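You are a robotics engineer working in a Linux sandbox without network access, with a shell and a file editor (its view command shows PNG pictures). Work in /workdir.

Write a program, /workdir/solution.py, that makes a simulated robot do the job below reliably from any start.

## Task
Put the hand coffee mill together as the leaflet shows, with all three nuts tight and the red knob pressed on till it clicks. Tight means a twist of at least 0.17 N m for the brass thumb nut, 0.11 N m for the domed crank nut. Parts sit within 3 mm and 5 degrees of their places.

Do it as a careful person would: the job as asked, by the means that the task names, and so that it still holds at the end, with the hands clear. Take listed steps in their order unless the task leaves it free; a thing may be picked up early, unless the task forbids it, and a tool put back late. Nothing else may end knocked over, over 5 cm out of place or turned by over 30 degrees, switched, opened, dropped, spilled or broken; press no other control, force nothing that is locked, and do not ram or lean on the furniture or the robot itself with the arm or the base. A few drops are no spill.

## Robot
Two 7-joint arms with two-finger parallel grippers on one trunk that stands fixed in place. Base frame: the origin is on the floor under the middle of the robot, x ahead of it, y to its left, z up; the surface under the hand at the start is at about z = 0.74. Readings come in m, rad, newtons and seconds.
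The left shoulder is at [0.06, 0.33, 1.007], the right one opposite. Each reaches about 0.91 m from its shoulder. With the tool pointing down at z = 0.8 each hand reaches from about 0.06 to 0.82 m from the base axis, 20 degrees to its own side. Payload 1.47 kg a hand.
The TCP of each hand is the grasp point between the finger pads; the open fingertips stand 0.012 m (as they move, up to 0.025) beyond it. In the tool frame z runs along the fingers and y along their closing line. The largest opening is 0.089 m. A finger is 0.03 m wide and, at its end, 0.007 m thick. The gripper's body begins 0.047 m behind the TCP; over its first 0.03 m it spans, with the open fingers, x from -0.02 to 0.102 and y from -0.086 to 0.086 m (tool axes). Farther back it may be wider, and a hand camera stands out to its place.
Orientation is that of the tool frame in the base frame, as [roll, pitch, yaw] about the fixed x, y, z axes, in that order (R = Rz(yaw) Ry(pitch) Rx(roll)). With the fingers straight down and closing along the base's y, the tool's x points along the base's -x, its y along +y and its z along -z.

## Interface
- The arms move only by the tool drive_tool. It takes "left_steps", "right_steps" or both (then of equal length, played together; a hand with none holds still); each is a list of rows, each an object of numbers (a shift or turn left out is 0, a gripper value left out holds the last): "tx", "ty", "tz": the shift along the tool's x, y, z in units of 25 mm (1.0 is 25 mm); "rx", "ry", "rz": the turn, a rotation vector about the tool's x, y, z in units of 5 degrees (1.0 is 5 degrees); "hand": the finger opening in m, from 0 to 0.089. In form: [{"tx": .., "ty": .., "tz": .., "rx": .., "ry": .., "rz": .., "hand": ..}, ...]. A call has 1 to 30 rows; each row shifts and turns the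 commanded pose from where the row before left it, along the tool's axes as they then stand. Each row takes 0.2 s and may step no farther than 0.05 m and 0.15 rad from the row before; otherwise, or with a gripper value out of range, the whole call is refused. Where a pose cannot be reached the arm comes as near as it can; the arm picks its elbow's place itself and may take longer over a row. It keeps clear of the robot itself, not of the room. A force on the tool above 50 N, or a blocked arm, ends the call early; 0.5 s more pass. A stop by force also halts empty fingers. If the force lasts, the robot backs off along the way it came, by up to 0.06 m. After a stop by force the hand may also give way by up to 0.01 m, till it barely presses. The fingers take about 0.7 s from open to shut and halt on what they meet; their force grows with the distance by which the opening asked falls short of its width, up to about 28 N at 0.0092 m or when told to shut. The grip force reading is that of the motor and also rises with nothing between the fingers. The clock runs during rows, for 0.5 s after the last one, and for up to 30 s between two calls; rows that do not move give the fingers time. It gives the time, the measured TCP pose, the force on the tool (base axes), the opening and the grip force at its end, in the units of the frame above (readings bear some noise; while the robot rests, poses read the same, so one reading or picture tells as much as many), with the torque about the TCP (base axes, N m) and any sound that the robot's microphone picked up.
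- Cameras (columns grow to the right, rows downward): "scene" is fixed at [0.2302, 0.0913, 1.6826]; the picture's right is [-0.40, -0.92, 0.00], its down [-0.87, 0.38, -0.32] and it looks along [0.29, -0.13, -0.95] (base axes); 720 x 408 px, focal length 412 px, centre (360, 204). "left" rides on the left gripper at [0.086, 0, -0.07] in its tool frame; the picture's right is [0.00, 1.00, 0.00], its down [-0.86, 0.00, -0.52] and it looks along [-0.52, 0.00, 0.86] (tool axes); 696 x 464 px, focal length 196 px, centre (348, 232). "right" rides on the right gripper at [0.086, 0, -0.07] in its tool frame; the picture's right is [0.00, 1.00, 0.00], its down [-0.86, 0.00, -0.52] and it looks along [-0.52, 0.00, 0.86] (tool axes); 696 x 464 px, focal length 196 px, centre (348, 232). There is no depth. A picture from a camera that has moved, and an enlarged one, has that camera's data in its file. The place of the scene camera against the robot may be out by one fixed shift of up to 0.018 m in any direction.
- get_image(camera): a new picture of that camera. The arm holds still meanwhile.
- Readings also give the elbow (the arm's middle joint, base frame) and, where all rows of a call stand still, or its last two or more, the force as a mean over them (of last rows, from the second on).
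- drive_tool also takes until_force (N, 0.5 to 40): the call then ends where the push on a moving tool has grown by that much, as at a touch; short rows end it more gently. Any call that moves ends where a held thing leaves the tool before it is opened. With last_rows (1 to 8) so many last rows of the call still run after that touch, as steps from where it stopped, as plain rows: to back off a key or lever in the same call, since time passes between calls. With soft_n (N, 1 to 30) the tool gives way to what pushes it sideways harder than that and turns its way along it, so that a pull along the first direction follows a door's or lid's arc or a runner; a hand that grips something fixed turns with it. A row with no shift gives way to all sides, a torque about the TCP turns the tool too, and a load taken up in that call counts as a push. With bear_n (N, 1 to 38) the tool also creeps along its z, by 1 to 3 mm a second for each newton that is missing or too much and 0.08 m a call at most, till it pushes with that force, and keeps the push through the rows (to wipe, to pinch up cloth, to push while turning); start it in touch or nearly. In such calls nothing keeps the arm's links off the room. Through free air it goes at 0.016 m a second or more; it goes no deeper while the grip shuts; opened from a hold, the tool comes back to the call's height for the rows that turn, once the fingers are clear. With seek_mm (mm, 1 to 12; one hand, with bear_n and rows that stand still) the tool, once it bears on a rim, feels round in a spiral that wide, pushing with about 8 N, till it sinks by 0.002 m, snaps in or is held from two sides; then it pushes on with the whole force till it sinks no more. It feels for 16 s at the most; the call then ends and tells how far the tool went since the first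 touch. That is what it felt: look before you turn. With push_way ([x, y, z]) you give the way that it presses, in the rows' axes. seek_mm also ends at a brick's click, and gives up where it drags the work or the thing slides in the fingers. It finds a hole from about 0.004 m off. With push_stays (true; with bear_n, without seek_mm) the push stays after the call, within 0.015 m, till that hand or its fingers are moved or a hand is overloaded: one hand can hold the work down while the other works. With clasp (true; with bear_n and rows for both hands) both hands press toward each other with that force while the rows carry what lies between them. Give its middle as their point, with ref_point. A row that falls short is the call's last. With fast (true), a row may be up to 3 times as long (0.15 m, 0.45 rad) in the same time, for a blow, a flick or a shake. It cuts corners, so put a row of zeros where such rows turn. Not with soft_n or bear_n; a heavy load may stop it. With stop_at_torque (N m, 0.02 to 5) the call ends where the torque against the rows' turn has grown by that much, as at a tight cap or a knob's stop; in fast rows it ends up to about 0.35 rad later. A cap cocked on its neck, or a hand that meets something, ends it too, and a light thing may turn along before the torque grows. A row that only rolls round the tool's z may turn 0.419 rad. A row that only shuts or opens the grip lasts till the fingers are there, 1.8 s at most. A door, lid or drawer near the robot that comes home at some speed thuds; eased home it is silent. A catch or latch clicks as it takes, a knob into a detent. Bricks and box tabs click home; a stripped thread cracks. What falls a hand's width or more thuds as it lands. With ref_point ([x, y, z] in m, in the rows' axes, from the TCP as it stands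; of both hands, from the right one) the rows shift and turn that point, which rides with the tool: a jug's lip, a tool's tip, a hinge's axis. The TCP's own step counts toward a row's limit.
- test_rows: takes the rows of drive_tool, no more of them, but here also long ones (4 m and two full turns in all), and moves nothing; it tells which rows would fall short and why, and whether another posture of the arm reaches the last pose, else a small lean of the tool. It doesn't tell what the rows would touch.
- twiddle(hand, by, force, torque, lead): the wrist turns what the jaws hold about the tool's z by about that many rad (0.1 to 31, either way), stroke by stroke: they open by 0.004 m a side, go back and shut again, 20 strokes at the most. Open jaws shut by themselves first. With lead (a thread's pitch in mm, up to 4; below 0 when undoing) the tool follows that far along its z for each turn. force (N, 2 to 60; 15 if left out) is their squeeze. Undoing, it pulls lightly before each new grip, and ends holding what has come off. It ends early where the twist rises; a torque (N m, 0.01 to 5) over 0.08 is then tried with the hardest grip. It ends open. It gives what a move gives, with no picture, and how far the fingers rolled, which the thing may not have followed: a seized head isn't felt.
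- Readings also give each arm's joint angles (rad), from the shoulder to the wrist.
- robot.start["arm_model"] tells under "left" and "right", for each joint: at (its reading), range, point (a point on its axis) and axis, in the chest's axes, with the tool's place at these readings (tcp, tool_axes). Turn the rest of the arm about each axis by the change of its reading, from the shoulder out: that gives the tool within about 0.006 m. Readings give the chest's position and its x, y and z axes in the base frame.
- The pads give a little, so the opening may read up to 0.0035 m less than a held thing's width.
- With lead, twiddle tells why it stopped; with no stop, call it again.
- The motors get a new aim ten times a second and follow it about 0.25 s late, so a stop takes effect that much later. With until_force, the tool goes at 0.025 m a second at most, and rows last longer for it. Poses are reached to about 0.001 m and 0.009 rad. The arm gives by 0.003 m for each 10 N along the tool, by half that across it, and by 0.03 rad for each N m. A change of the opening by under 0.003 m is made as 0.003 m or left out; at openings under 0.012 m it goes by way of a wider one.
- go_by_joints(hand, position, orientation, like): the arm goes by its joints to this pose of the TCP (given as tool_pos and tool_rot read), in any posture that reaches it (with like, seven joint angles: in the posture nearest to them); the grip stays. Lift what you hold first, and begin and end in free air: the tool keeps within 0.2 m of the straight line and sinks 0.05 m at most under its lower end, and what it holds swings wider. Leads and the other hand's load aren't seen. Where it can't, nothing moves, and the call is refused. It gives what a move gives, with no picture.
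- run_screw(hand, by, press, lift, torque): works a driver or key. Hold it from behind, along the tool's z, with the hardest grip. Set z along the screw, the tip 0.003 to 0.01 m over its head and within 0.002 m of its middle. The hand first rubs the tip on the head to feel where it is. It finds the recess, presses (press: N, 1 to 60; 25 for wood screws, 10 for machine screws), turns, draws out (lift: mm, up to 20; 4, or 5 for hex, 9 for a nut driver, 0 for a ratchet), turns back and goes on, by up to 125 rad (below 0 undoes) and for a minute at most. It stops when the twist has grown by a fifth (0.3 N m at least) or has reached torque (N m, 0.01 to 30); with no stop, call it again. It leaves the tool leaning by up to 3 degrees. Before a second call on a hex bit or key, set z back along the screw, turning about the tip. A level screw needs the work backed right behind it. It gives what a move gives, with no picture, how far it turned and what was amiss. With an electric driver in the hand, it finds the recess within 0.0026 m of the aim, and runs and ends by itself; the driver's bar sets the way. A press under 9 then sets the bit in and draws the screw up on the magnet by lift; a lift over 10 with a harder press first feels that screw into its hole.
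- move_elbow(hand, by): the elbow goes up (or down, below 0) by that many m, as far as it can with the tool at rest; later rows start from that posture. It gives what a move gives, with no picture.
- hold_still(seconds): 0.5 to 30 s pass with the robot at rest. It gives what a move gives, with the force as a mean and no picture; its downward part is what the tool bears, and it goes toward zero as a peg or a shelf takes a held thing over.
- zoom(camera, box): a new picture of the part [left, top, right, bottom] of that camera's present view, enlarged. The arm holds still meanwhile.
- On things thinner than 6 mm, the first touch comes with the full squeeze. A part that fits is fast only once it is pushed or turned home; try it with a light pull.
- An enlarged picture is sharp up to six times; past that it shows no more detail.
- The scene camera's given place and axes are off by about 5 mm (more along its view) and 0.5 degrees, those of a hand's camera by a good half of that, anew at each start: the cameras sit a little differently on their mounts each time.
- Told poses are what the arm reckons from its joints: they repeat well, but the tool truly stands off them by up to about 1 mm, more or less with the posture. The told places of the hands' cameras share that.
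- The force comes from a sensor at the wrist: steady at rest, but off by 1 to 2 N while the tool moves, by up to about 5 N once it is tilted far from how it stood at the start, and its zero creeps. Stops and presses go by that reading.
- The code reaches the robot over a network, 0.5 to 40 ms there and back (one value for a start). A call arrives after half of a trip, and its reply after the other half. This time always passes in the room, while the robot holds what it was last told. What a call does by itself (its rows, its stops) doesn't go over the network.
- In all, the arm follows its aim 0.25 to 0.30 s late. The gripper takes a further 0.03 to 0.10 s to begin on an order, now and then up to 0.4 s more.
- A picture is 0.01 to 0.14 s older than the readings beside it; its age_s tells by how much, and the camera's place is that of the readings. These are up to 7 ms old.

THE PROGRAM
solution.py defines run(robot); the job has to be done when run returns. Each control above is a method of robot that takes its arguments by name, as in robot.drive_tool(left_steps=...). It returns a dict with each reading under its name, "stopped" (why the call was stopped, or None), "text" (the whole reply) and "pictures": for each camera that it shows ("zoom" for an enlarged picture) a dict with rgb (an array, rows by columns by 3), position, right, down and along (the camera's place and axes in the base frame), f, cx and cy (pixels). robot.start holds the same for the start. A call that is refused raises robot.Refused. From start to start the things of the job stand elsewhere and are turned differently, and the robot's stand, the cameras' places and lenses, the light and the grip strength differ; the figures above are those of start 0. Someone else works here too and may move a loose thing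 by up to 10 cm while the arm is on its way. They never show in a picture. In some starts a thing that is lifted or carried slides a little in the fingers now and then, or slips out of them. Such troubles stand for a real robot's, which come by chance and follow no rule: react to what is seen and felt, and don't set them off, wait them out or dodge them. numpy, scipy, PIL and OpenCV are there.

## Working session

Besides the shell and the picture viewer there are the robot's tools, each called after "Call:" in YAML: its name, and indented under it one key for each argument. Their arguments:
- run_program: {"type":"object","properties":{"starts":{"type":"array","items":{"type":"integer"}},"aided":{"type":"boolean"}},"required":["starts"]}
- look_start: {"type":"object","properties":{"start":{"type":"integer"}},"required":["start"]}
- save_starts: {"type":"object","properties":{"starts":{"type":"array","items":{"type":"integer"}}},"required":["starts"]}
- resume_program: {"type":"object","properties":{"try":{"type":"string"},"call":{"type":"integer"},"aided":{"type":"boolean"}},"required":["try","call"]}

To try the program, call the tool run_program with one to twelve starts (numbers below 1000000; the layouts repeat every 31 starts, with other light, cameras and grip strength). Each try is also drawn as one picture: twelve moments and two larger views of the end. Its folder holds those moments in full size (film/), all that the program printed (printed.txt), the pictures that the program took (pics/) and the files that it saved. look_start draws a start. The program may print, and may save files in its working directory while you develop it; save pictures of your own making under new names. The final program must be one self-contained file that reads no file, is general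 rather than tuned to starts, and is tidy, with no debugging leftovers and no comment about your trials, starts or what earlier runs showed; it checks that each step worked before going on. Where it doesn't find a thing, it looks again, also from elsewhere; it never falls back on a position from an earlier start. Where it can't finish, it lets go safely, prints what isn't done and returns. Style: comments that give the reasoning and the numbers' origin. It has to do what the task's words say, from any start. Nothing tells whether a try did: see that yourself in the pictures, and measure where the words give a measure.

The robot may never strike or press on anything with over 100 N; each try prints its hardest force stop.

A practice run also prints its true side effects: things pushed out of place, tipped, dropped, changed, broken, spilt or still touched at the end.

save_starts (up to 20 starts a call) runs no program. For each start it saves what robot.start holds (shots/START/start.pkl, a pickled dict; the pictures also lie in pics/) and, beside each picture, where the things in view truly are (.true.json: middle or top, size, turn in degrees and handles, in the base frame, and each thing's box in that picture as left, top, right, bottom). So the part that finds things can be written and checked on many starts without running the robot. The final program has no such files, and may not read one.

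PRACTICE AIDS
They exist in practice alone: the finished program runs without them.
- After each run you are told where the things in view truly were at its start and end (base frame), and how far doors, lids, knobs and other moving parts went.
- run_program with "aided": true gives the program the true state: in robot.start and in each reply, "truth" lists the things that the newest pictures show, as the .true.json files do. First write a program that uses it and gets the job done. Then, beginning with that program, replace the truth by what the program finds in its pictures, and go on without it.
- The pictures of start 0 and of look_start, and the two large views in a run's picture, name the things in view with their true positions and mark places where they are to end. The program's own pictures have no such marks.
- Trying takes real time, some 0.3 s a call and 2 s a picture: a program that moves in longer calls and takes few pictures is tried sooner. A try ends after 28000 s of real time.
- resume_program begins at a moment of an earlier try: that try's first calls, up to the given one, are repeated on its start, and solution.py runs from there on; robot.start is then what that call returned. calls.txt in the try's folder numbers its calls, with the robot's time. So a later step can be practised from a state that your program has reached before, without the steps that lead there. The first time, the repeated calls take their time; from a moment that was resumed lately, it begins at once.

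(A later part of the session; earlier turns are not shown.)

Call:
run_program:
  starts: [93,94,95,96,97,102,104,108]
  aided: true

```text
start 93: the program ran to its end; ended at 1084 s after 568 calls; force stops 0; side effects: none; picture: runs/048_start93/film.png
truly, at the start (base frame, m): grounds drawer middle [0.565, 0.121, 0.759], turned -101.0 degrees; ring burr middle [0.43, -0.002, 0.752], turned 39.0 degrees; burr spindle middle [0.743, -0.24, 0.816], turned -90.0 degrees; bean hopper middle [0.632, -0.179, 0.765], turned -48.0 degrees; white bearing bush middle [0.414, -0.152, 0.751], turned -171.0 degrees; wooden hopper cover middle [0.706, 0.135, 0.745], turned -4.0 degrees; brass spacer collar middle [0.464, 0.17, 0.745], turned 39.0 degrees; crank arm middle [0.342, 0.129, 0.753], turned -159.0 degrees; brass thumb nut middle [0.544, 0.04, 0.749], turned -114.0 degrees; brass thumb nut middle [0.491, -0.143, 0.749], turned -144.0 degrees; domed crank nut middle [0.493, 0.041, 0.751], turned -115.0 degrees; red crank knob middle [0.659, -0.298, 0.754], turned 169.0 degrees; drip tower stand middle [0.533, -0.395, 0.854], turned -90.0 degrees; coffee mill box middle [0.66, -0.035, 0.791], turned -90.0 degrees; black handwheel middle [0.498, 0.248, 0.746], turned -90.0 degrees; black handwheel middle [0.574, 0.248, 0.746], turned -90.0 degrees
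truly, at the end (base frame, m): grounds drawer middle [0.635, -0.034, 0.771], turned -90.0 degrees; ring burr middle [0.666, -0.035, 0.825], turned -104.0 degrees; burr spindle middle [0.666, -0.034, 0.86], turned -96.0 degrees; bean hopper middle [0.666, -0.035, 0.85], turned -91.0 degrees; white bearing bush middle [0.666, -0.034, 0.877], turned 146.0 degrees; wooden hopper cover middle [0.666, -0.035, 0.88], turned -1.0 degrees; brass spacer collar middle [0.666, -0.034, 0.894], turned 28.0 degrees; crank arm middle [0.665, -0.073, 0.911], turned -90.0 degrees; brass thumb nut middle [0.715, -0.084, 0.841], turned -63.0 degrees; brass thumb nut middle [0.618, 0.015, 0.84], turned 119.0 degrees; domed crank nut middle [0.665, -0.034, 0.922], turned -126.0 degrees; red crank knob middle [0.665, -0.115, 0.926], turned -161.0 degrees; blue index cap middle [0.462, 0.428, 0.747], turned -90.0 degrees; white stone filter middle [0.403, -0.532, 0.757], turned -90.0 degrees; red index cap middle [0.462, 0.488, 0.747], turned -90.0 degrees; coffee carafe middle [0.488, -0.532, 0.776], turned -90.0 degrees
put the hopper on: the hopper slipped out of the fingers
the mill is put together

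start 94: the program ran to its end; ended at 1801 s after 1066 calls; force stops 0; side effects: none; picture: runs/048_start94/film.png
truly, at the start (base frame, m): grounds drawer middle [0.635, 0.197, 0.759], turned -52.0 degrees; ring burr middle [0.558, -0.021, 0.752], turned -24.0 degrees; burr spindle middle [0.794, -0.19, 0.816], turned -91.0 degrees; bean hopper middle [0.688, -0.12, 0.765], turned -45.0 degrees; white bearing bush middle [0.734, -0.252, 0.751], turned 88.0 degrees; wooden hopper cover middle [0.75, 0.156, 0.745], turned 2.0 degrees; brass spacer collar middle [0.518, 0.198, 0.745], turned -58.0 degrees; crank arm middle [0.516, -0.114, 0.753], turned 172.0 degrees; brass thumb nut middle [0.557, 0.095, 0.749], turned 163.0 degrees; brass thumb nut middle [0.444, 0.104, 0.749], turned 95.0 degrees; domed crank nut middle [0.428, -0.14, 0.751], turned 12.0 degrees; red crank knob middle [0.545, -0.232, 0.754], turned 80.0 degrees; black handwheel middle [0.548, 0.298, 0.746], turned -90.0 degrees; black handwheel middle [0.624, 0.298, 0.746], turned -90.0 degrees; blue index cap middle [0.512, 0.478, 0.747], turned -90.0 degrees; red index cap middle [0.512, 0.538, 0.747], turned -90.0 degrees
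truly, at the end (base frame, m): grounds drawer middle [0.685, 0.014, 0.771], turned -91.0 degrees; ring burr middle [0.716, 0.014, 0.825], turned -47.0 degrees; burr spindle middle [0.716, 0.013, 0.86], turned -62.0 degrees; bean hopper middle [0.715, 0.014, 0.85], turned -91.0 degrees; white bearing bush middle [0.715, 0.014, 0.877], turned 163.0 degrees; wooden hopper cover middle [0.715, 0.014, 0.88], turned 16.0 degrees; brass spacer collar middle [0.716, 0.013, 0.894], turned -82.0 degrees; crank arm middle [0.675, -0.105, 0.76], turned -107.0 degrees; brass thumb nut middle [0.764, -0.036, 0.841], turned 121.0 degrees; brass thumb nut middle [0.668, 0.064, 0.84], turned 179.0 degrees; domed crank nut middle [0.456, -0.07, 0.752], turned -14.0 degrees; red crank knob middle [0.443, -0.001, 0.754], turned 19.0 degrees; white stone filter middle [0.453, -0.482, 0.757], turned -90.0 degrees; steel knurled nut middle [0.453, -0.548, 0.749], turned -90.0 degrees; coffee carafe middle [0.538, -0.482, 0.776], turned -90.0 degrees; blue index cap middle [0.512, 0.478, 0.747], turned -90.0 degrees
put the hopper on: the hopper does not go in
tighten the second thumb nut: the thumb nut is not where it was
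put the crank on: the crank slipped out of the fingers
put the crank on: the fingers cannot get at the crank
put the crank on: the fingers cannot get at the crank
put the crank on: the domed nut slipped out of the fingers
put the crank on: the fingers cannot get at the crank
put the crank on: the fingers cannot get at the crank
put the crank on: the domed nut slipped out of the fingers
not done: put the crank on; tighten the domed nut; press the knob on; turn the crank to its place

start 95: the program ran to its end; ended at 1120 s after 623 calls; force stops 0; side effects: none; picture: runs/048_start95/film.png
truly, at the start (base frame, m): grounds drawer middle [0.454, 0.125, 0.759], turned -28.0 degrees; ring burr middle [0.651, -0.297, 0.752], turned 173.0 degrees; burr spindle middle [0.743, -0.24, 0.816], turned -90.0 degrees; bean hopper middle [0.638, -0.17, 0.765], turned -45.0 degrees; white bearing bush middle [0.608, 0.124, 0.751], turned -135.0 degrees; wooden hopper cover middle [0.694, 0.152, 0.745], turned -94.0 degrees; brass spacer collar middle [0.401, -0.137, 0.745], turned -1.0 degrees; crank arm middle [0.496, -0.031, 0.753], turned -85.0 degrees; brass thumb nut middle [0.452, -0.195, 0.749], turned -124.0 degrees; brass thumb nut middle [0.403, 0.0, 0.749], turned -22.0 degrees; domed crank nut middle [0.517, -0.144, 0.751], turned -157.0 degrees; red crank knob middle [0.441, -0.071, 0.754], turned -56.0 degrees; drip tower stand middle [0.533, -0.395, 0.854], turned -90.0 degrees; black handwheel middle [0.498, 0.248, 0.746], turned -90.0 degrees; coffee mill box middle [0.66, -0.035, 0.791], turned -90.0 degrees; coffee carafe middle [0.488, -0.532, 0.776], turned -90.0 degrees
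truly, at the end (base frame, m): grounds drawer middle [0.635, -0.034, 0.771], turned -89.0 degrees; ring burr middle [0.666, -0.033, 0.825], turned -111.0 degrees; burr spindle middle [0.665, -0.034, 0.86], turned 25.0 degrees; bean hopper middle [0.665, -0.034, 0.85], turned -90.0 degrees; white bearing bush middle [0.665, -0.035, 0.877], turned -120.0 degrees; wooden hopper cover middle [0.665, -0.035, 0.88], turned -136.0 degrees; brass spacer collar middle [0.665, -0.035, 0.894], turned -36.0 degrees; crank arm middle [0.664, -0.074, 0.911], turned -91.0 degrees; brass thumb nut middle [0.715, -0.083, 0.841], turned 119.0 degrees; brass thumb nut middle [0.617, 0.015, 0.84], turned 32.0 degrees; domed crank nut middle [0.665, -0.035, 0.922], turned -179.0 degrees; red crank knob middle [0.663, -0.116, 0.926], turned -161.0 degrees; blue index cap middle [0.462, 0.428, 0.747], turned -90.0 degrees; white stone filter middle [0.403, -0.532, 0.757], turned -90.0 degrees; red index cap middle [0.462, 0.488, 0.747], turned -90.0 degrees; coffee carafe middle [0.488, -0.532, 0.776], turned -90.0 degrees
stand the spindle in: the spindle does not go in
tighten the domed nut: the domed nut slipped out of the fingers
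the mill is put together

start 96: the program ran to its end; ended at 1105 s after 568 calls; force stops 0; side effects: none; picture: runs/048_start96/film.png
truly, at the start (base frame, m): grounds drawer middle [0.55, 0.219, 0.759], turned -12.0 degrees; ring burr middle [0.504, -0.05, 0.752], turned 135.0 degrees; burr spindle middle [0.743, -0.14, 0.816], turned -90.0 degrees; bean hopper middle [0.638, -0.07, 0.765], turned -45.0 degrees; white bearing bush middle [0.404, -0.063, 0.751], turned -179.0 degrees; wooden hopper cover middle [0.707, 0.197, 0.745], turned -82.0 degrees; brass spacer collar middle [0.672, 0.266, 0.745], turned 8.0 degrees; crank arm middle [0.468, 0.113, 0.753], turned -84.0 degrees; brass thumb nut middle [0.414, 0.037, 0.749], turned 74.0 degrees; brass thumb nut middle [0.372, 0.144, 0.749], turned -28.0 degrees; domed crank nut middle [0.461, 0.011, 0.751], turned -92.0 degrees; red crank knob middle [0.336, -0.103, 0.754], turned 156.0 degrees; drip tower stand middle [0.533, -0.295, 0.854], turned -90.0 degrees; black handwheel middle [0.498, 0.348, 0.746], turned -90.0 degrees; coffee mill box middle [0.66, 0.065, 0.791], turned -90.0 degrees
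truly, at the end (base frame, m): grounds drawer middle [0.637, 0.064, 0.771], turned -91.0 degrees; ring burr middle [0.668, 0.063, 0.825], turned -113.0 degrees; bean hopper middle [0.668, 0.064, 0.85], turned -91.0 degrees; white bearing bush middle [0.668, 0.064, 0.877], turned -56.0 degrees; wooden hopper cover middle [0.668, 0.064, 0.88], turned -33.0 degrees; brass spacer collar middle [0.668, 0.064, 0.894], turned -79.0 degrees; crank arm middle [0.668, 0.025, 0.911], turned -90.0 degrees; brass thumb nut middle [0.619, 0.113, 0.84], turned 157.0 degrees; brass thumb nut middle [0.716, 0.014, 0.841], turned -149.0 degrees; domed crank nut middle [0.668, 0.064, 0.922], turned 0.0 degrees; red crank knob middle [0.668, -0.017, 0.927], turned 166.0 degrees; white stone filter middle [0.403, -0.432, 0.757], turned -90.0 degrees; steel knurled nut middle [0.403, -0.498, 0.749], turned -90.0 degrees; coffee carafe middle [0.488, -0.432, 0.776], turned -90.0 degrees; peg block middle [0.293, -0.577, 0.756], turned -90.0 degrees; black handwheel middle [0.498, 0.348, 0.746], turned -90.0 degrees
lead the drawer into its slot: the crank is not where it was
the mill is put together

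start 97: the program ran to its end; ended at 1083 s after 578 calls; force stops 0; side effects: none; picture: runs/048_start97/film.png
truly, at the start (base frame, m): grounds drawer middle [0.602, 0.219, 0.759], turned -23.0 degrees; ring burr middle [0.495, -0.176, 0.752], turned -171.0 degrees; burr spindle middle [0.793, -0.14, 0.816], turned -90.0 degrees; bean hopper middle [0.682, -0.077, 0.765], turned -50.0 degrees; white bearing bush middle [0.467, 0.042, 0.751], turned -41.0 degrees; wooden hopper cover middle [0.763, 0.212, 0.745], turned 80.0 degrees; brass spacer collar middle [0.51, 0.111, 0.745], turned 97.0 degrees; crank arm middle [0.454, 0.192, 0.753], turned 38.0 degrees; brass thumb nut middle [0.354, 0.185, 0.749], turned 104.0 degrees; brass thumb nut middle [0.473, -0.031, 0.749], turned -31.0 degrees; domed crank nut middle [0.746, -0.211, 0.751], turned 101.0 degrees; red crank knob middle [0.52, -0.097, 0.754], turned 95.0 degrees; black handwheel middle [0.548, 0.348, 0.746], turned -90.0 degrees; black handwheel middle [0.624, 0.348, 0.746], turned -90.0 degrees; blue index cap middle [0.512, 0.528, 0.747], turned -90.0 degrees; black handwheel middle [0.7, 0.348, 0.746], turned -90.0 degrees
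truly, at the end (base frame, m): grounds drawer middle [0.686, 0.065, 0.771], turned -90.0 degrees; ring burr middle [0.717, 0.065, 0.825], turned -102.0 degrees; burr spindle middle [0.717, 0.065, 0.86], turned -95.0 degrees; bean hopper middle [0.717, 0.065, 0.85], turned -90.0 degrees; white bearing bush middle [0.717, 0.065, 0.877], turned 171.0 degrees; wooden hopper cover middle [0.718, 0.065, 0.88], turned 101.0 degrees; brass spacer collar middle [0.718, 0.065, 0.894], turned 129.0 degrees; crank arm middle [0.716, 0.026, 0.911], turned -92.0 degrees; brass thumb nut middle [0.668, 0.114, 0.84], turned 67.0 degrees; brass thumb nut middle [0.766, 0.016, 0.841], turned 127.0 degrees; domed crank nut middle [0.717, 0.065, 0.922], turned 143.0 degrees; red crank knob middle [0.714, -0.016, 0.926], turned -155.0 degrees; white stone filter middle [0.453, -0.432, 0.757], turned -90.0 degrees; steel knurled nut middle [0.453, -0.498, 0.749], turned -90.0 degrees; peg block middle [0.343, -0.577, 0.756], turned -90.0 degrees; coffee carafe middle [0.538, -0.432, 0.776], turned -90.0 degrees
put the hopper on: the hopper slipped out of the fingers
the mill is put together

start 102: the program ran to its end; ended at 1134 s after 588 calls; force stops 0; side effects: none; picture: runs/048_start102/film.png
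truly, at the start (base frame, m): grounds drawer middle [0.621, 0.127, 0.759], turned 73.0 degrees; ring burr middle [0.563, -0.247, 0.752], turned -91.0 degrees; burr spindle middle [0.716, -0.279, 0.816], turned -90.0 degrees; bean hopper middle [0.638, -0.17, 0.765], turned -45.0 degrees; white bearing bush middle [0.399, -0.172, 0.751], turned 8.0 degrees; wooden hopper cover middle [0.732, 0.144, 0.745], turned -178.0 degrees; brass spacer collar middle [0.525, 0.159, 0.745], turned -95.0 degrees; crank arm middle [0.419, 0.154, 0.753], turned 144.0 degrees; brass thumb nut middle [0.505, 0.086, 0.749], turned -100.0 degrees; brass thumb nut middle [0.469, -0.106, 0.749], turned -154.0 degrees; domed crank nut middle [0.39, -0.27, 0.751], turned 1.0 degrees; red crank knob middle [0.48, -0.022, 0.754], turned 172.0 degrees; coffee mill box middle [0.66, -0.035, 0.791], turned -90.0 degrees; drip tower stand middle [0.533, -0.395, 0.854], turned -90.0 degrees; black handwheel middle [0.498, 0.248, 0.746], turned -90.0 degrees; spindle rest middle [0.716, -0.279, 0.753], turned -90.0 degrees
truly, at the end (base frame, m): grounds drawer middle [0.635, -0.036, 0.771], turned -90.0 degrees; ring burr middle [0.666, -0.036, 0.825], turned -77.0 degrees; burr spindle middle [0.666, -0.036, 0.86], turned -96.0 degrees; bean hopper middle [0.666, -0.036, 0.85], turned -90.0 degrees; white bearing bush middle [0.666, -0.037, 0.877], turned -12.0 degrees; wooden hopper cover middle [0.666, -0.037, 0.88], turned 168.0 degrees; brass spacer collar middle [0.666, -0.037, 0.894], turned -87.0 degrees; crank arm middle [0.665, -0.076, 0.911], turned -92.0 degrees; brass thumb nut middle [0.618, 0.014, 0.84], turned 63.0 degrees; brass thumb nut middle [0.714, -0.085, 0.841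], turned 27.0 degrees; domed crank nut middle [0.666, -0.037, 0.922], turned 123.0 degrees; red crank knob middle [0.663, -0.118, 0.925], turned -143.0 degrees; blue index cap middle [0.462, 0.428, 0.747], turned -90.0 degrees; white stone filter middle [0.403, -0.532, 0.757], turned -90.0 degrees; red index cap middle [0.462, 0.488, 0.747], turned -90.0 degrees; coffee carafe middle [0.488, -0.532, 0.776], turned -90.0 degrees
tighten the second thumb nut: this is the domed nut, not a thumb nut
tighten the second thumb nut: this is the domed nut, not a thumb nut
the mill is put together

start 104: the program ran to its end; ended at 1018 s after 547 calls; force stops 0; side effects: none; picture: runs/048_start104/film.png
truly, at the start (base frame, m): grounds drawer middle [0.661, 0.149, 0.759], turned -53.0 degrees; ring burr middle [0.45, 0.005, 0.752], turned 15.0 degrees; burr spindle middle [0.81, -0.279, 0.816], turned -98.0 degrees; bean hopper middle [0.688, -0.17, 0.765], turned -45.0 degrees; white bearing bush middle [0.57, -0.279, 0.751], turned 112.0 degrees; wooden hopper cover middle [0.788, 0.144, 0.745], turned -96.0 degrees; brass spacer collar middle [0.574, -0.005, 0.745], turned -99.0 degrees; crank arm middle [0.482, -0.112, 0.753], turned -71.0 degrees; brass thumb nut middle [0.511, 0.08, 0.749], turned -107.0 degrees; brass thumb nut middle [0.521, 0.137, 0.749], turned -88.0 degrees; domed crank nut middle [0.477, 0.157, 0.751], turned 62.0 degrees; red crank knob middle [0.535, -0.223, 0.754], turned 91.0 degrees; black handwheel middle [0.548, 0.248, 0.746], turned -90.0 degrees; black handwheel middle [0.624, 0.248, 0.746], turned -90.0 degrees; coffee mill box middle [0.71, -0.035, 0.791], turned -90.0 degrees; black handwheel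 middle [0.7, 0.248, 0.746], turned -90.0 degrees
truly, at the end (base frame, m): grounds drawer middle [0.685, -0.035, 0.771], turned -91.0 degrees; ring burr middle [0.715, -0.036, 0.825], turned 172.0 degrees; burr spindle middle [0.715, -0.036, 0.86], turned -95.0 degrees; bean hopper middle [0.715, -0.035, 0.85], turned -90.0 degrees; white bearing bush middle [0.715, -0.036, 0.877], turned 125.0 degrees; wooden hopper cover middle [0.716, -0.036, 0.88], turned -114.0 degrees; brass spacer collar middle [0.715, -0.036, 0.894], turned -153.0 degrees; crank arm middle [0.714, -0.075, 0.911], turned -92.0 degrees; brass thumb nut middle [0.764, -0.086, 0.841], turned -146.0 degrees; brass thumb nut middle [0.667, 0.014, 0.84], turned -91.0 degrees; domed crank nut middle [0.715, -0.036, 0.922], turned 27.0 degrees; red crank knob middle [0.713, -0.117, 0.926], turned -159.0 degrees; white stone filter middle [0.453, -0.532, 0.757], turned -90.0 degrees; blue index cap middle [0.512, 0.428, 0.747], turned -90.0 degrees; red index cap middle [0.512, 0.488, 0.747], turned -90.0 degrees; coffee carafe middle [0.538, -0.532, 0.776], turned -90.0 degrees
the mill is put together

start 108: the program ran to its end; ended at 1040 s after 550 calls; force stops 0; side effects: none; picture: runs/048_start108/film.png
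truly, at the start (base frame, m): grounds drawer middle [0.637, 0.239, 0.759], turned 10.0 degrees; ring burr middle [0.389, -0.077, 0.752], turned 22.0 degrees; burr spindle middle [0.744, -0.16, 0.816], turned -88.0 degrees; bean hopper middle [0.63, -0.11, 0.765], turned -16.0 degrees; white bearing bush middle [0.399, 0.024, 0.751], turned 119.0 degrees; wooden hopper cover middle [0.745, 0.269, 0.745], turned -92.0 degrees; brass spacer collar middle [0.761, -0.05, 0.745], turned 2.0 degrees; crank arm middle [0.428, 0.226, 0.753], turned -173.0 degrees; brass thumb nut middle [0.503, -0.025, 0.749], turned 178.0 degrees; brass thumb nut middle [0.501, 0.103, 0.749], turned 51.0 degrees; domed crank nut middle [0.526, 0.168, 0.751], turned -135.0 degrees; red crank knob middle [0.466, 0.165, 0.754], turned 45.0 degrees; drip tower stand middle [0.533, -0.295, 0.854], turned -90.0 degrees; black handwheel middle [0.498, 0.348, 0.746], turned -90.0 degrees
truly, at the end (base frame, m): grounds drawer middle [0.636, 0.065, 0.771], turned -91.0 degrees; ring burr middle [0.668, 0.064, 0.825], turned -142.0 degrees; bean hopper middle [0.668, 0.064, 0.85], turned -91.0 degrees; white bearing bush middle [0.668, 0.064, 0.877], turned -57.0 degrees; wooden hopper cover middle [0.668, 0.064, 0.88], turned -80.0 degrees; brass spacer collar middle [0.668, 0.064, 0.894], turned 2.0 degrees; crank arm middle [0.667, 0.025, 0.911], turned -91.0 degrees; brass thumb nut middle [0.715, 0.014, 0.841], turned -131.0 degrees; brass thumb nut middle [0.619, 0.114, 0.84], turned 20.0 degrees; domed crank nut middle [0.668, 0.064, 0.922], turned -128.0 degrees; red crank knob middle [0.667, -0.017, 0.926], turned 165.0 degrees; white stone filter middle [0.403, -0.432, 0.757],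 turned -90.0 degrees; steel knurled nut middle [0.403, -0.498, 0.749], turned -90.0 degrees; coffee carafe middle [0.488, -0.432, 0.776], turned -90.0 degrees; peg block middle [0.293, -0.577, 0.756], turned -90.0 degrees; black handwheel middle [0.498, 0.348, 0.746], turned -90.0 degrees
the mill is put together
```

```bash
cd /workdir; grep -E "^==|TROUBLE|CRASH" runs/048_start94/log.txt | cut -c1-150; cat dev/lg.sh; W=220 dev/lg.sh 048_start94 '== put the crank on' 70 v
```

```text
== find the mill and its parts call 0 clock 0 real 0 cpu 1
== lead the drawer into its slot call 39 clock 67.4 real 133 cpu 35
== push the drawer home call 77 clock 144.7 real 242 cpu 44
== put the ring burr in call 83 clock 155.6 real 256 cpu 45
== stand the spindle in call 102 clock 184.9 real 312 cpu 51
== put the hopper on call 122 clock 213.9 real 360 cpu 56
TROUBLE put the hopper on the hopper does not go in 
== put the hopper on call 180 clock 316.8 real 520 cpu 68
== tighten the first thumb nut call 201 clock 363.7 real 601 cpu 77
== tighten the second thumb nut call 273 clock 504.8 real 882 cpu 90
TROUBLE tighten the second thumb nut the thumb nut is not where it was 
== tighten the second thumb nut call 291 clock 533.1 real 931 cpu 109
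== put the bush on call 373 clock 692.8 real 1243 cpu 118
== put the cover on call 393 clock 726.3 real 1301 cpu 125
== put the collar on call 413 clock 760.0 real 1356 cpu 131
== put the crank on call 432 clock 792.5 real 1412 cpu 140
TROUBLE put the crank on the crank slipped out of the fingers 
== put the crank on call 460 clock 852.4 real 1632 cpu 270
TROUBLE put the crank on the fingers cannot get at the crank 
== put the crank on call 590 clock 1077.6 real 1956 cpu 314
TROUBLE put the crank on the fingers cannot get at the crank 
== put the crank on call 709 clock 1268.2 real 2263 cpu 376
TROUBLE put the crank on the domed nut slipped out of the fingers 
== put the crank on call 816 clock 1425.1 real 2493 cpu 421
TROUBLE put the crank on the fingers cannot get at the crank 
== put the crank on call 935 clock 1600.4 real 2691 cpu 454
TROUBLE put the crank on the fingers cannot get at the crank 
== put the crank on call 1054 clock 1776.4 real 2918 cpu 494
TROUBLE put the crank on the domed nut slipped out of the fingers 
#!/bin/bash
# lg.sh run_start 'from-regex' lines [v] : log excerpt; v keeps the calls
f=/workdir/runs/$1/log.txt
awk -v p="$2" '$0 ~ p {f=1} f' $f | if [ -z "$4" ]; then grep -v "^   #"; else cat; fi | head -n $3 | sed -E 's/ +/ /g; s/\[ /[/g; s/ \]/]/g; s/np.float64//g' | cut -c1-${W:-150}
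== put the crank on call 432 clock 792.5 real 1412 cpu 140
 #433 t794.9 r go_by 0 p[675.8 15.2 945.5] F[-0.6, 1.1, -1.2] M[-0.1, -0.17, -0.09] w41.6
hexagon -1.3441151436541248 [-0.1 -0.7 0.] [0.91 0.88 0.84 0.73 0.72 0.72 0.69]
plan crank 7.9 ('right', 30, -38)
 #435 t799.2 r go_by 0 p[535.8 -123.1 881.4] F[-0.3, 0.5, -0.7] M[-0.05, -0.07, -0.03] w41.6
 #436 t800.1 r go_by 0 p[550.5 -116.1 831.8] F[-0.2, 1.1, -0.9] M[-0.15, -0.06, -0.08] w41.6
 #437 t801.0 r drive 1 p[550.2 -116.4 831.4] F[-0.5, 0.9, -1.0] M[-0.12, -0.13, -0.04] w34.4
look crank [554.29 -119.56 740.] [0.11 0.44 0.] -0.1 sup 0.71 colour 0.93 [0.71 0.72 0.48 0.35 0.33 0.38]
 #439 t802.7 r drive 1 p[550.2 -116.3 822.2] F[-0.1, 0.7, -1.4] M[-0.12, -0.09, -0.04] w34.4
 #440 t805.4 r drive 11 {'until_force': 6} p[549.9 -115.6 771.7] F[-0.1, 0.6, -0.9] M[-0.08, -0.06, -0.04] w34.4
look crank [554.63 -119.21 740.] [0.34 0.35 0.] -0.1 sup 0.68 colour 0.00 [0.68 0.72]
 #442 t806.7 r drive 1 p[549.9 -115.4 772.2] F[-0.4, 0.7, -0.4] M[-0.1, -0.07, -0.04] w24.8
 #443 t808.2 r drive 5 p[549.1 -116.2 831.7] F[-0.4, 0.8, -1.4] M[-0.12, -0.13, -0.05] w24.8
 T crank arm [515. -114. 813.] 171.0 [102. 25. 27.]
gauge crank [0.65 0.08 -1.15] [0. 0. -5.] sup [0.75 0.79 0.73 0.8] 
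 #445 t813.1 r go_by 0 p[685.6 -65. 916.4] F[0.2, 0.3, -0.2] M[0.0, -0.01, -0.03] w0.0 heard: thud stopped (right hand): the held thing left the tool; the commanded pose is now the measured one
 T crank arm [675. -105. 760.] -107.0 [102. 25. 27.]
TROUBLE put the crank on the crank slipped out of the fingers 
 #446 t816.1 r drive 12 {'until_force': 10} p[683.6 -65. 975.3] F[-0.1, 1.6, -0.8] M[-0.14, -0.04, -0.09] w0.0
 #447 t819.0 r go_by 0 p[520.4 -34.7 1047.2] F[-0.1, 1.5, -0.8] M[-0.15, -0.06, -0.12] w0.0
mill? [715.47 14.24 740.] -0.7 match 0.52 sup 0.52
 #450 t826.4 r go_by 0 p[641.2 -98.9 966.5] F[-0.4, 0.9, -0.8] M[-0.07, -0.11, -0.07] w0.0
 #451 t828.5 r drive 1 p[642.4 -99.2 966.6] F[-0.1, 1.1, -1.0] M[-0.11, -0.09, -0.09] w88.4
search crank 0.65 [675. -103. 754.] 0.49 [725. -62. 753.] 0.46 [666. -100. 752.] 0.41 [736. -65. 752.]
 #453 t842.7 r go_by 0 p[635.2 -103.9 902.5] F[-0.5, 0.9, -1.7] M[-0.08, -0.17, -0.08] w88.4
 #455 t845.3 r go_by 0 p[552.9 -210.4 902.2] F[-0.1, 0.8, -1.4] M[-0.11, -0.12, -0.06] w88.4
 #457 t848.2 r go_by 0 p[520.9 -218.7 1011.2] F[-0.5, 0.7, -1.0] M[-0.08, -0.13, -0.05] w88.4
 #458 t851.5 r go_by 0 p[661.3 -283.3 1031.7] F[-0.1, 1.2, -0.7] M[-0.09, -0.03, -0.06] w88.4
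 #459 t852.4 r go_by 0 p[675.7 -281.5 982.2] F[-0.5, 1.0, -0.9] M[-0.06, -0.09, -0.08] w88.4
identify 174:246/0.64 8:216/0.56 0:97/0.38 92:57/0.38
inspect crank [675.14 -103.09 758.29] tilt 174 sup 0.64 colour 0.97
== put the crank on call 460 clock 852.4 real 1632 cpu 270
 #461 t885.5 r go_by 0 p[676.3 14.7 945.4] F[-0.5, 1.0, -1.4] M[-0.08, -0.17, -0.07] w88.4
hexagon -2.0289274851960877 [0.5 0.2 0.] [0.92 0.92 0.85 0.75 0.71 0.7 0.69]
plan crank inf None
plan crank inf None
plan crank inf None
plan knob 8.4 ('right', 130, -101)
 #463 t889.6 r go_by 0 p[664.1 7. 996.] F[-0.2, 0.5, -1.2] M[-0.03, -0.11, -0.05] w88.4
 #464 t892.2 r go_by 0 p[547.2 -220.6 831.1] F[-0.7, 0.4, -0.9] M[-0.11, -0.09, 0.07] w88.4
 #465 t893.4 r drive 1 p[547.2 -220.5 831.1] F[-0.7, 0.7, -0.9] M[-0.15, -0.08, 0.06] w38.4
look knob [547.36 -213.21 753.28] [-1.53 0.34 -0.] 1.7 sup 0.71 colour 0.68 [0.71 0.7 0.68 0.29 0.28 0.27]
 #467 t894.9 r drive 1 p[546.5 -219.8 821.3] F[-1.0, 0.9, -0.3] M[-0.11, -0.13, 0.09] w38.4
 #468 t897.7 r drive 11 {'until_force': 6} p[546.4 -221. 770.4] F[-0.9, 0.4, -0.8] M[-0.1, -0.11, 0.08] w38.0
look knob [547.39 -213.28 753.28] [0.03 -0.07 -0.] -0.4 sup 0.82 colour 0.98 [0.82 0.81]
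 #470 t899.1 r drive 1 p[546.3 -220.9 770.5] F[-0.8, 0.5, -0.9] M[-0.12, -0.1, 0.09] w27.9
 #471 t900.7 r drive 5 p[545.8 -220.4 830.5] F[-1.1, 0.6, -1.2] M[-0.16, -0.13, 0.1] w27.9
 T red crank knob [544. -231. 814.] 133.0 [28. 28. 38.]
gauge knob [-0.11 -0.07 -0.07] [0. 0. -0.] sup [0.82 0.79 0.8 0.51] 
 #473 t902.5 r go_by 0 p[441.6 11.3 830.6] F[-1.1, 1.0, -0.6] M[-0.15, -0.13, 0.09] w27.9
 T red crank knob [442. 1. 814.] 171.0 [28. 28. 38.]
 #474 t905.1 r drive 10 {'until_force': 5} p[441.9 10.2 780.3] F[-0.7, 0.5, -1.0] M[-0.12, -0.1, 0.06] w27.9
 T red crank knob [442. -1. 764.] 169.0 [28. 28. 38.]
 #475 t907.1 r drive 13 {'until_force': 3} p[441.9 10.2 770.5] F[-0.6, 0.4, -0.7] M[-0.11, -0.11, 0.06] w27.9 stopped in row 7 (right hand): TOUCH
 T red crank knob [442. -1. 754.] 168.0 [28. 28. 38.]
 #476 t908.1 r drive 1 p[441.8 10.2 770.5] F[-0.7, 0.4, -0.7] M[-0.09, -0.1, 0.06] w37.6
 T red crank knob [446. -1. 754.] -1.0 [28. 28. 38.]
 #477 t909.4 r drive 4 p[441.8 10.3 829.7] F[-0.8, -0.1, -1.2] M[-0.08, -0.1, 0.05] w37.6
 T red crank knob [443. -1. 754.] 19.0 [28. 28. 38.]
 #478 t911.9 r go_by 0 p[402.3 -0.7 966.1] F[-0.1, 0.5, -0.9] M[-0.03, -0.09, -0.05] w37.6
 #479 t913.0 r drive 1 p[402.3 -0.6 965.9] F[-0.3, 0.5, -1.0] M[-0.03, -0.11, -0.05] w88.4
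search knob 0.59 [444. -1. 753.] 0.44 [439. -6. 759.] 0.42 [447. -9. 759.]
 #481 t915.7 r go_by 0 p[404.4 -0.7 872.7] F[-0.8, 0.4, -1.1] M[-0.02, -0.18, -0.03] w88.4
 #483 t917.4 r go_by 0 p[254.2 -1.1 872.4] F[-0.4, 0.6, -0.9] M[-0.05, -0.12, -0.05] w88.4
 #485 t919.7 r go_by 0 p[317.7 -120.9 873.5] F[-0.3, 0.7, -1.1] M[-0.06, -0.13, -0.05] w88.4
identify 89:296/0.72 90:279/0.69 90:275/0.73 10:-22/0.26
inspect knob [443.45 -0.14 753.46] tilt 89 sup 0.72 colour 0.98
plan crank inf None
plan crank inf None
plan crank inf None
```

View /workdir/runs/048_start94/film.png

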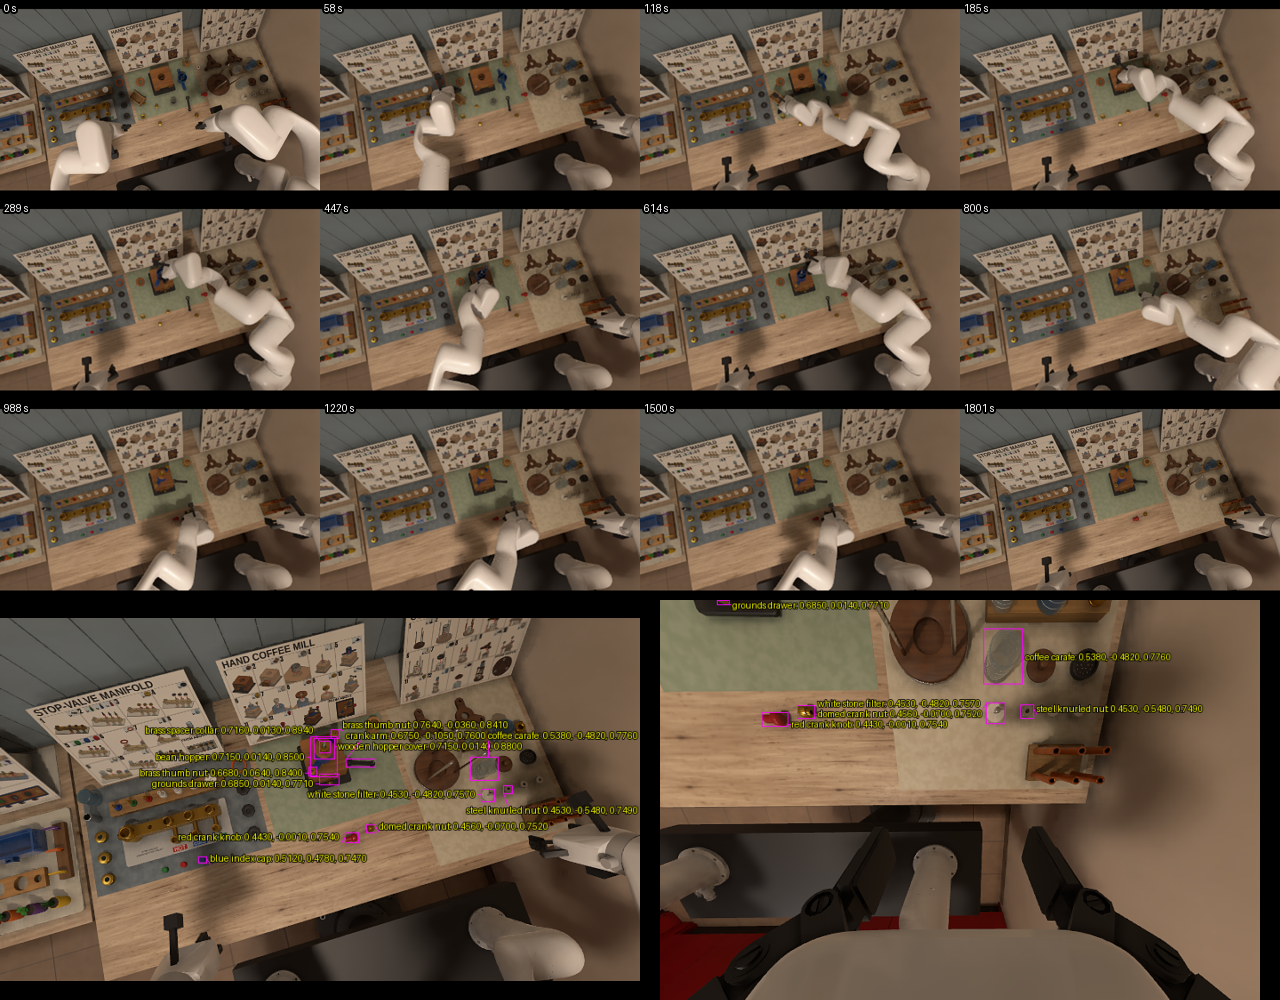

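```bash
cd /workdir; for f in runs/0[34]*/log.txt; do grep -n "left the tool" $f | head -3 | while IFS=: read n rest; do echo "$f: $(sed -n "$((n-3)),$((n))p" $f | grep -E "^   #" | tail -2 | sed -E 's/ +/ /g; s/F\[.*w/w/; s/stopped.*//' | tr '\n' '|' | cut -c1-170) $(sed -n "$((n+1)),$((n+3))p" $f | grep -E "^   T" | head -1| sed -E 's/ +/ /g' | cut -c1-70) $(sed -n "$((n+1)),$((n+40))p" $f | grep -E "^inspect" | head -1 | sed 's/.*tilt/tilt/')"; done; done | sed 's/runs\///; s/\/log.txt//'
```

```text
039_start32:  #225 t402.7 r drive 5 p[443.9 99.3 834.2] w24.8| #227 t405.0 r go_by 0 p[697.4 -59.7 993.7] w the measured one|  T brass thumb nut [ 668. -191. 752.] 87.0 [25. 25. 19.] 
039_start38:  #47 t88.9 l drive 5 p[531.6 -50.9 831.5] w24.7| #49 t94.4 l go_by 0 p[414.7 -49.9 879.3] w the measured one|  T crank arm [412. -22. 753.] 102.0 [102. 25. 27.] 
041_start31:  #414 t800.4 r drive 1 p[459.6 167.4 770.8] w30.7| #415 t801.9 r drive 5 p[459.8 168. 830.9] w the measured one|  tilt 2 sup 0.40 colour 0.85 2:0.40 26:0.30 14:0.37 90:0.14 89:0.12
041_start41:  #82 t180.7 l drive 22 p[539.9 22.8 924. ] w64.8| #83 t181.9 l drive 4 p[548.4 18.4 875.3] w the measured one|  T grounds drawer [582. 0. 766.] -62.0 [ 65. 111. 39.] tilt 179 sup 0.51 colour 0.93 2:0.46 2:0.47 179:0.51 179:0.39
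041_start46:  #152 t276.3 r drive 1 p[ 632.4 -115.4 794.1] w60.2| #153 t278.1 r drive 5 p[ 631.7 -115.8 853.3] w the measured one|  tilt 0 sup 0.82 colour 0.93 0:0.82 0:0.82 92:0.16 91:0.21 179:0.32 179:0.40
046_start100:  #46 t114.1 l drive 1 p[531.3 -51.4 772. ] w24.8| #47 t115.5 l drive 5 p[531.6 -51.1 829.3] w the measured one|  T crank arm [559. -74. 753.] -38.0 [102. 25. 27.] tilt 0 sup 0.71 colour 0.98
046_start100:  #356 t735.4 r drive 1 p[ 764.1 -188.3 866.5] w29.6| #358 t738.1 r drive 5 {'stop_at_torque': 0.24} p[ 766. -181. 875.] w the measured one|  T ring burr [ 716. -143. 825.] -3.0 [44. 44. 24.] 
046_start100:  #364 t749.4 r drive 2 p[ 764.1 -187.8 866.6] w30.1| #365 t751.6 r drive 5 {'stop_at_torque': 0.24} p[ 765.9 -181.2 873.2] w the measured one|  
046_start93:  #413 t781.6 l drive 1 p[381.6 146.6 772.3] w24.8| #414 t783.1 l drive 5 p[381.2 146.3 831.5] w the measured one|  T crank arm [350. 132. 753.] -169.0 [102. 25. 27.] tilt 0 sup 0.56 colour 0.97
046_start94:  #69 t145.8 r drive 1 p[549.3 15.2 855.3] w the measured one|  T grounds drawer [596. 13. 766.] -89.0 [ 65. 111. 39.] tilt 10 sup 0.74 colour 0.96
046_start97:  #352 t691.4 l drive 1 p[760.9 214.4 771. ] w58.8| #353 t692.6 l drive 5 p[760.9 214.9 795.6] w the measured one|  T wooden hopper cover [768. 217. 745.] 80.0 [60. 60. 11.] tilt 0 sup 0.85 colour 0.99
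048_start93:  #118 t209.4 r drive 1 p[ 635.6 -184.9 794. ] w59.6| #119 t211.0 r drive 5 p[ 635.8 -184.9 849.5] w the measured one|  tilt 0 sup 0.69 colour 0.97
048_start94:  #443 t808.2 r drive 5 p[ 549.1 -116.2 831.7] w24.8| #445 t813.1 r go_by 0 p[685.6 -65. 916.4] w the measured one|  T crank arm [ 675. -105. 760.] -107.0 [102. 25. 27.] tilt 174 sup 0.64 colour 0.97
048_start94:  #802 t1404.5 l drive 1 p[451.6 -91.5 773.8] w24.4| #803 t1406.0 l drive 5 p[451.4 -91. 830.6] w the measured one|  T domed crank nut [454. -96. 751.] -75.0 [25. 25. 23.] tilt 0 sup 0.72 colour 0.92
048_start94:  #1063 t1794.1 l drive 1 p[451.6 -92.1 773.6] w24.8| #1064 t1795.6 l drive 5 p[451.1 -91.5 828.3] w the measured one|  T domed crank nut [456. -70. 752.] -14.0 [25. 25. 23.] 
048_start95:  #455 t788.7 l drive 1 p[ 511.9 -142.4 773.4] w24.7| #456 t790.1 l drive 5 p[ 511.5 -142.2 821.3] w the measured one|  T domed crank nut [ 517. -140. 751.] -155.0 [25. 25. 23.] tilt 0 sup 0.68 colour 0.96
048_start97:  #147 t249.7 l drive 1 p[676.9 -78.5 793.9] w59.6| #148 t251.7 l drive 5 p[676.4 -78.7 852.5] w the measured one|  T bean hopper [677. -76. 765.] -59.0 [118. 118. 50.] tilt 0 sup 0.82 colour 0.87
```

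```bash
cd /workdir; W=200 dev/lg.sh 048_start94 '== put the hopper on' 75 | cut -c1-170; echo; W=200 dev/lg.sh 048_start95 '== stand the spindle' 45 | cut -c1-170
```

```text
== put the hopper on call 122 clock 213.9 real 360 cpu 56
plan hopper 5.6 ('right', 30, 105)
look hopper [687.07 -118.04 740.] [-0.76 1.58 -0.] -0.1 sup 0.76 colour 0.68 [0.76 0.77 0.76]
look hopper [687.03 -117.68 740.] [-0.04 0.36 -0.] -0.3 sup 0.76 colour 0.74 [0.76 0.77]
 T bean hopper [688. -120. 825.] -45.0 [118. 118. 50.]
gauge hopper [-0.28 -0.05 -0.15] [0. -0. -3.54] sup [0.79 0.8 0.79 0.76] 
 T bean hopper [692. -34. 966.] -89.0 [118. 118. 50.]
gauge hopper [-0.03 0.06 0.13] [0. -0. -2.44] sup [0.75 0.74 0.76 0.78] 
mill [717.18 16.35 740.] [-1.32 -0.26 -0.] 0.3 sup 0.55
 T bean hopper [718. 14. 958.] -89.0 [118. 118. 50.]
 T bean hopper [718. 14. 953.] -89.0 [118. 118. 50.]
 T bean hopper [717. 14. 894.] -89.0 [118. 118. 50.]
 T bean hopper [717. 14. 867.] -89.0 [118. 118. 50.]
insert hopper 0 [0. 0. 0.] short 16.5 [-0.9 -1.3 0.] lag [-0.69 0.03 0.] off [-1.37 -0.73 0.]
 T bean hopper [718. 14. 870.] -89.0 [118. 118. 50.]
 T bean hopper [718. 15. 867.] -89.0 [118. 118. 50.]
insert hopper 1 [0. 0. 0.] short 16.2 [1.3 1.9 0.] lag [-0.11 0.62 0.] off [0.02 0.91 0.]
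 T bean hopper [718. 15. 870.] -88.0 [118. 118. 50.]
 T bean hopper [718. 16. 866.] -89.0 [118. 118. 50.]
insert hopper 2 [0. 0.9 0.] short 15.8 [1.2 2. 1.4] lag [0.07 0.25 0.] off [0.86 1.91 0.]
 T bean hopper [717. 14. 869.] -88.0 [118. 118. 50.]
 T bean hopper [717. 14. 867.] -88.0 [118. 118. 50.]
insert hopper 3 [-0.78 0.45 0.] short 16.9 [0.8 -0.3 1.9] lag [0.68 0.52 0.] off [-0.9 0.01 0.]
 T bean hopper [716. 13. 870.] -88.0 [118. 118. 50.]
 T bean hopper [718. 14. 868.] -88.0 [118. 118. 50.]
insert hopper 4 [-0.78 -0.45 0.] short 17.6 [0.4 0. 1.5] lag [0.7 0.45 0.] off [0.14 -0.34 0.]
 T bean hopper [717. 13. 870.] -88.0 [118. 118. 50.]
 T bean hopper [719. 14. 868.] -88.0 [118. 118. 50.]
insert hopper 5 [-0. -0.9 0.] short 17.4 [0.1 -0.2 2.1] lag [0.59 0.6 0.] off [0.64 -0.54 0.]
 T bean hopper [718. 13. 870.] -88.0 [118. 118. 50.]
 T bean hopper [720. 14. 868.] -88.0 [118. 118. 50.]
insert hopper 6 [0.78 -0.45 0.] short 17.5 [0. -0.4 1.7] lag [0.57 0.25 0.] off [1.6 -0.54 0.]
 T bean hopper [718. 14. 870.] -88.0 [118. 118. 50.]
 T bean hopper [719. 16. 867.] -88.0 [118. 118. 50.]
insert hopper 7 [0.78 0.45 0.] short 16.7 [1.3 2.4 0.4] lag [0.15 0.4 0.] off [1.57 2.04 0.]
 T bean hopper [718. 16. 870.] -88.0 [118. 118. 50.]
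 T bean hopper [718. 16. 866.] -88.0 [118. 118. 50.]
insert hopper 8 [0. 1.9 0.] short 15.7 [1.9 1.6 0.4] lag [0.08 0.36 0.] off [1.11 2.51 0.]
 T bean hopper [716. 15. 869.] -88.0 [118. 118. 50.]
insert hopper 9 [-1.34 1.34 0.] short 17.3 [0. -0.5 2.2] lag [0.29 0.18 0.] off [-1.25 1.3 0.]
insert hopper 10 [-1.9 0. 0.] short 17.3 [0.4 -0.4 1.7] lag [0.33 -0.07 0.] off [-1.98 0.33 0.]
 T bean hopper [716. 13. 870.] -87.0 [118. 118. 50.]
 T bean hopper [717. 13. 868.] -87.0 [118. 118. 50.]
insert hopper 11 [-1.34 -1.34 0.] short 17.3 [0.3 -0.6 1.9] lag [0.43 0.25 0.] off [-1.09 -1.66 0.]
 T bean hopper [718. 12. 870.] -87.0 [118. 118. 50.]
 T bean hopper [718. 13. 868.] -87.0 [118. 118. 50.]
insert hopper 12 [-0. -1.9 0.] short 17.4 [0.1 -0.3 1.8] lag [0.09 0.59 0.] off [0.19 -1.55 0.]
 T bean hopper [719. 12. 870.] -87.0 [118. 118. 50.]
 T bean hopper [720. 14. 868.] -87.0 [118. 118. 50.]
insert hopper 13 [1.34 -1.34 0.] short 17.6 [0.2 -0.3 2.2] lag [0.49 0.63 0.] off [1.92 -0.59 0.]
 T bean hopper [719. 14. 870.] -87.0 [118. 118. 50.]
 T bean hopper [720. 15. 868.] -87.0 [118. 118. 50.]
insert hopper 14 [1.9 -0. 0.] short 17.8 [0. -0.2 1.8] lag [0.57 0.58 0.] off [2.62 0.71 0.]
 T bean hopper [719. 15. 870.] -87.0 [118. 118. 50.]
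 T bean hopper [720. 17. 866.] -87.0 [118. 118. 50.]
insert hopper 15 [1.34 1.34 0.] short 16.0 [1.2 1.4 1.] lag [0.32 0.63 0.] off [2.25 3.03 0.]
 T bean hopper [718. 13. 959.] -87.0 [118. 118. 50.]
TROUBLE put the hopper on the hopper does not go in 
 T bean hopper [718. 13. 1018.] -87.0 [118. 118. 50.]
 T bean hopper [329. -27. 875.] 48.0 [118. 118. 50.]
 T bean hopper [339. -16. 825.] 48.0 [118. 118. 50.]
 T bean hopper [339. -16. 775.] 48.0 [118. 118. 50.]
 T bean hopper [338. -16. 766.] 48.0 [118. 118. 50.]
mill? [717.37 15.13 740.] 0.4 match 0.50 sup 0.58
== put the hopper on call 180 clock 316.8 real 520 cpu 68
plan hopper 4.9 ('left', 30, 105)
look hopper [338.87 -15.28 740.] [1.95 0.96 -0.] 0.5 sup 0.66 colour 0.69 [0.66 0.66 0.66]
look hopper [339.08 -15.14 740.] [0.21 0.14 -0.] -0.6 sup 0.64 colour 0.68 [0.64 0.65]
 T bean hopper [339. -16. 824.] 48.0 [118. 118. 50.]
gauge hopper [-0.64 -0.07 0.25] [-1.44 12.98 43.55] sup [0.63 0.75 0.7 0.76] SLID
 T bean hopper [656. 51. 1016.] -90.0 [118. 118. 50.]
 T bean hopper [670. 44. 966.] -90.0 [118. 118. 50.]
gauge hopper [0.25 -0.02 -0.32] [-0. -0. 0.69] sup [0.77 0.78 0.68 0.66] 
mill [720.03 15.07 740.] [2.65 -0.06 0.] 0.1 sup 0.65
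 T bean hopper [719. 15. 957.] -90.0 [118. 118. 50.]

== stand the spindle in call 108 clock 180.9 real 333 cpu 55
plan spindle 3.6 ('right', 30, -7)
look spindle [744.05 -240.13 752.] [1.68 0.7 0.] 0.0 sup 0.68 colour 0.76 [0.68 0.68 0.47]
look spindle [744.33 -240.03 752.] [0.28 0.1 0.] 0.0 sup 0.68 colour 0.69 [0.68 0.69]
 T burr spindle [743. -240. 875.] -90.0 [28. 28. 128.]
gauge spindle [-1.53 0.17 -0.04] [-0. 10.93 0.] sup [0.57 0.59 0.43 0.46] 
 T burr spindle [626. -53. 965.] -58.0 [28. 28. 128.]
 T burr spindle [640. -47. 915.] -58.0 [28. 28. 128.]
gauge spindle [1.05 -0.13 0.31] [-0. -10.46 -0.] sup [0.61 0.46 0.58 0.54] 
mill [669.39 -33.73 740.] [-0.35 0.64 0.] -0.3 sup 0.50
 T burr spindle [669. -34. 907.] -58.0 [28. 28. 128.]
 T burr spindle [668. -34. 901.] -58.0 [28. 28. 128.]
 T burr spindle [669. -34. 860.] -58.0 [28. 28. 128.]
insert spindle 0 [0. 0. 0.] short 3.1 [0. 0.1 2.2] lag [0.4 -0.3 0.] off [0.88 0.41 0.]
 T burr spindle [668. -34. 863.] -58.0 [28. 28. 128.]
 T burr spindle [668. -34. 860.] -57.0 [28. 28. 128.]
insert spindle 1 [0. 0. 0.] short 3.1 [0.2 -0.2 2.6] lag [-0.05 -0. 0.] off [0.42 0.03 0.]
 T burr spindle [668. -34. 862.] -57.0 [28. 28. 128.]
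 T burr spindle [669. -34. 860.] -57.0 [28. 28. 128.]
insert spindle 2 [0. 0.9 0.] short 3.3 [-0.1 -1.1 0.4] lag [0.18 0.84 0.] off [0.7 0.41 0.]
 T burr spindle [668. -34. 864.] -57.0 [28. 28. 128.]
 T burr spindle [667. -34. 860.] -57.0 [28. 28. 128.]
insert spindle 3 [-0.78 0.45 0.] short 3.2 [1.9 -1.5 0.8] lag [-1.02 0.2 0.] off [-0.75 -0.46 0.]
 T burr spindle [667. -34. 862.] -57.0 [28. 28. 128.]
 T burr spindle [668. -34. 860.] -57.0 [28. 28. 128.]
insert spindle 4 [-0.78 -0.45 0.] short 3.1 [-0.4 -0.5 2.5] lag [0.36 -0.11 0.] off [0.09 0.05 0.]
 T burr spindle [668. -34. 862.] -57.0 [28. 28. 128.]
 T burr spindle [669. -35. 860.] -57.0 [28. 28. 128.]
insert spindle 5 [-0. -0.9 0.] short 3.1 [-0.5 -0.1 2.2] lag [0.45 -0.49 0.] off [0.89 -0.75 0.]
 T burr spindle [668. -34. 862.] -57.0 [28. 28. 128.]
 T burr spindle [670. -35. 860.] -57.0 [28. 28. 128.]
insert spindle 6 [0.78 -0.45 0.] short 3.2 [-0.3 0.1 2.6] lag [0.45 -0.49 0.] off [1.73 -0.2 0.]
 T burr spindle [669. -34. 863.] -57.0 [28. 28. 128.]
 T burr spindle [669. -34. 860.] -57.0 [28. 28. 128.]
insert spindle 7 [0.78 0.45 0.] short 3.4 [0.2 -0.3 2.5] lag [-0.35 0.17 0.] off [1.59 0.55 0.]
 T burr spindle [669. -33. 863.] -57.0 [28. 28. 128.]
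 T burr spindle [668. -33. 861.] -57.0 [28. 28. 128.]
insert spindle 8 [0. 1.9 0.] short 3.6 [1.3 -2.1 -0.2] lag [-0.76 1.28 0.] off [0.8 0.63 0.]
 T burr spindle [668. -33. 864.] -57.0 [28. 28. 128.]
 T burr spindle [668. -33. 861.] -57.0 [28. 28. 128.]
insert spindle 9 [-1.34 1.34 0.] short 3.3 [0. -1.1 0.1] lag [-1.74 0.81 0.] off [0.26 0.4 0.]
 T burr spindle [667. -35. 862.] -57.0 [28. 28. 128.]
 T burr spindle [667. -34. 860.] -57.0 [28. 28. 128.]
insert spindle 10 [-1.9 0. 0.] short 3.2 [-0.1 -0.2 2.7] lag [-0.73 0.73 0.] off [-0.79 -0.5 0.]
 T burr spindle [667. -36. 862.] -57.0 [28. 28. 128.]
```

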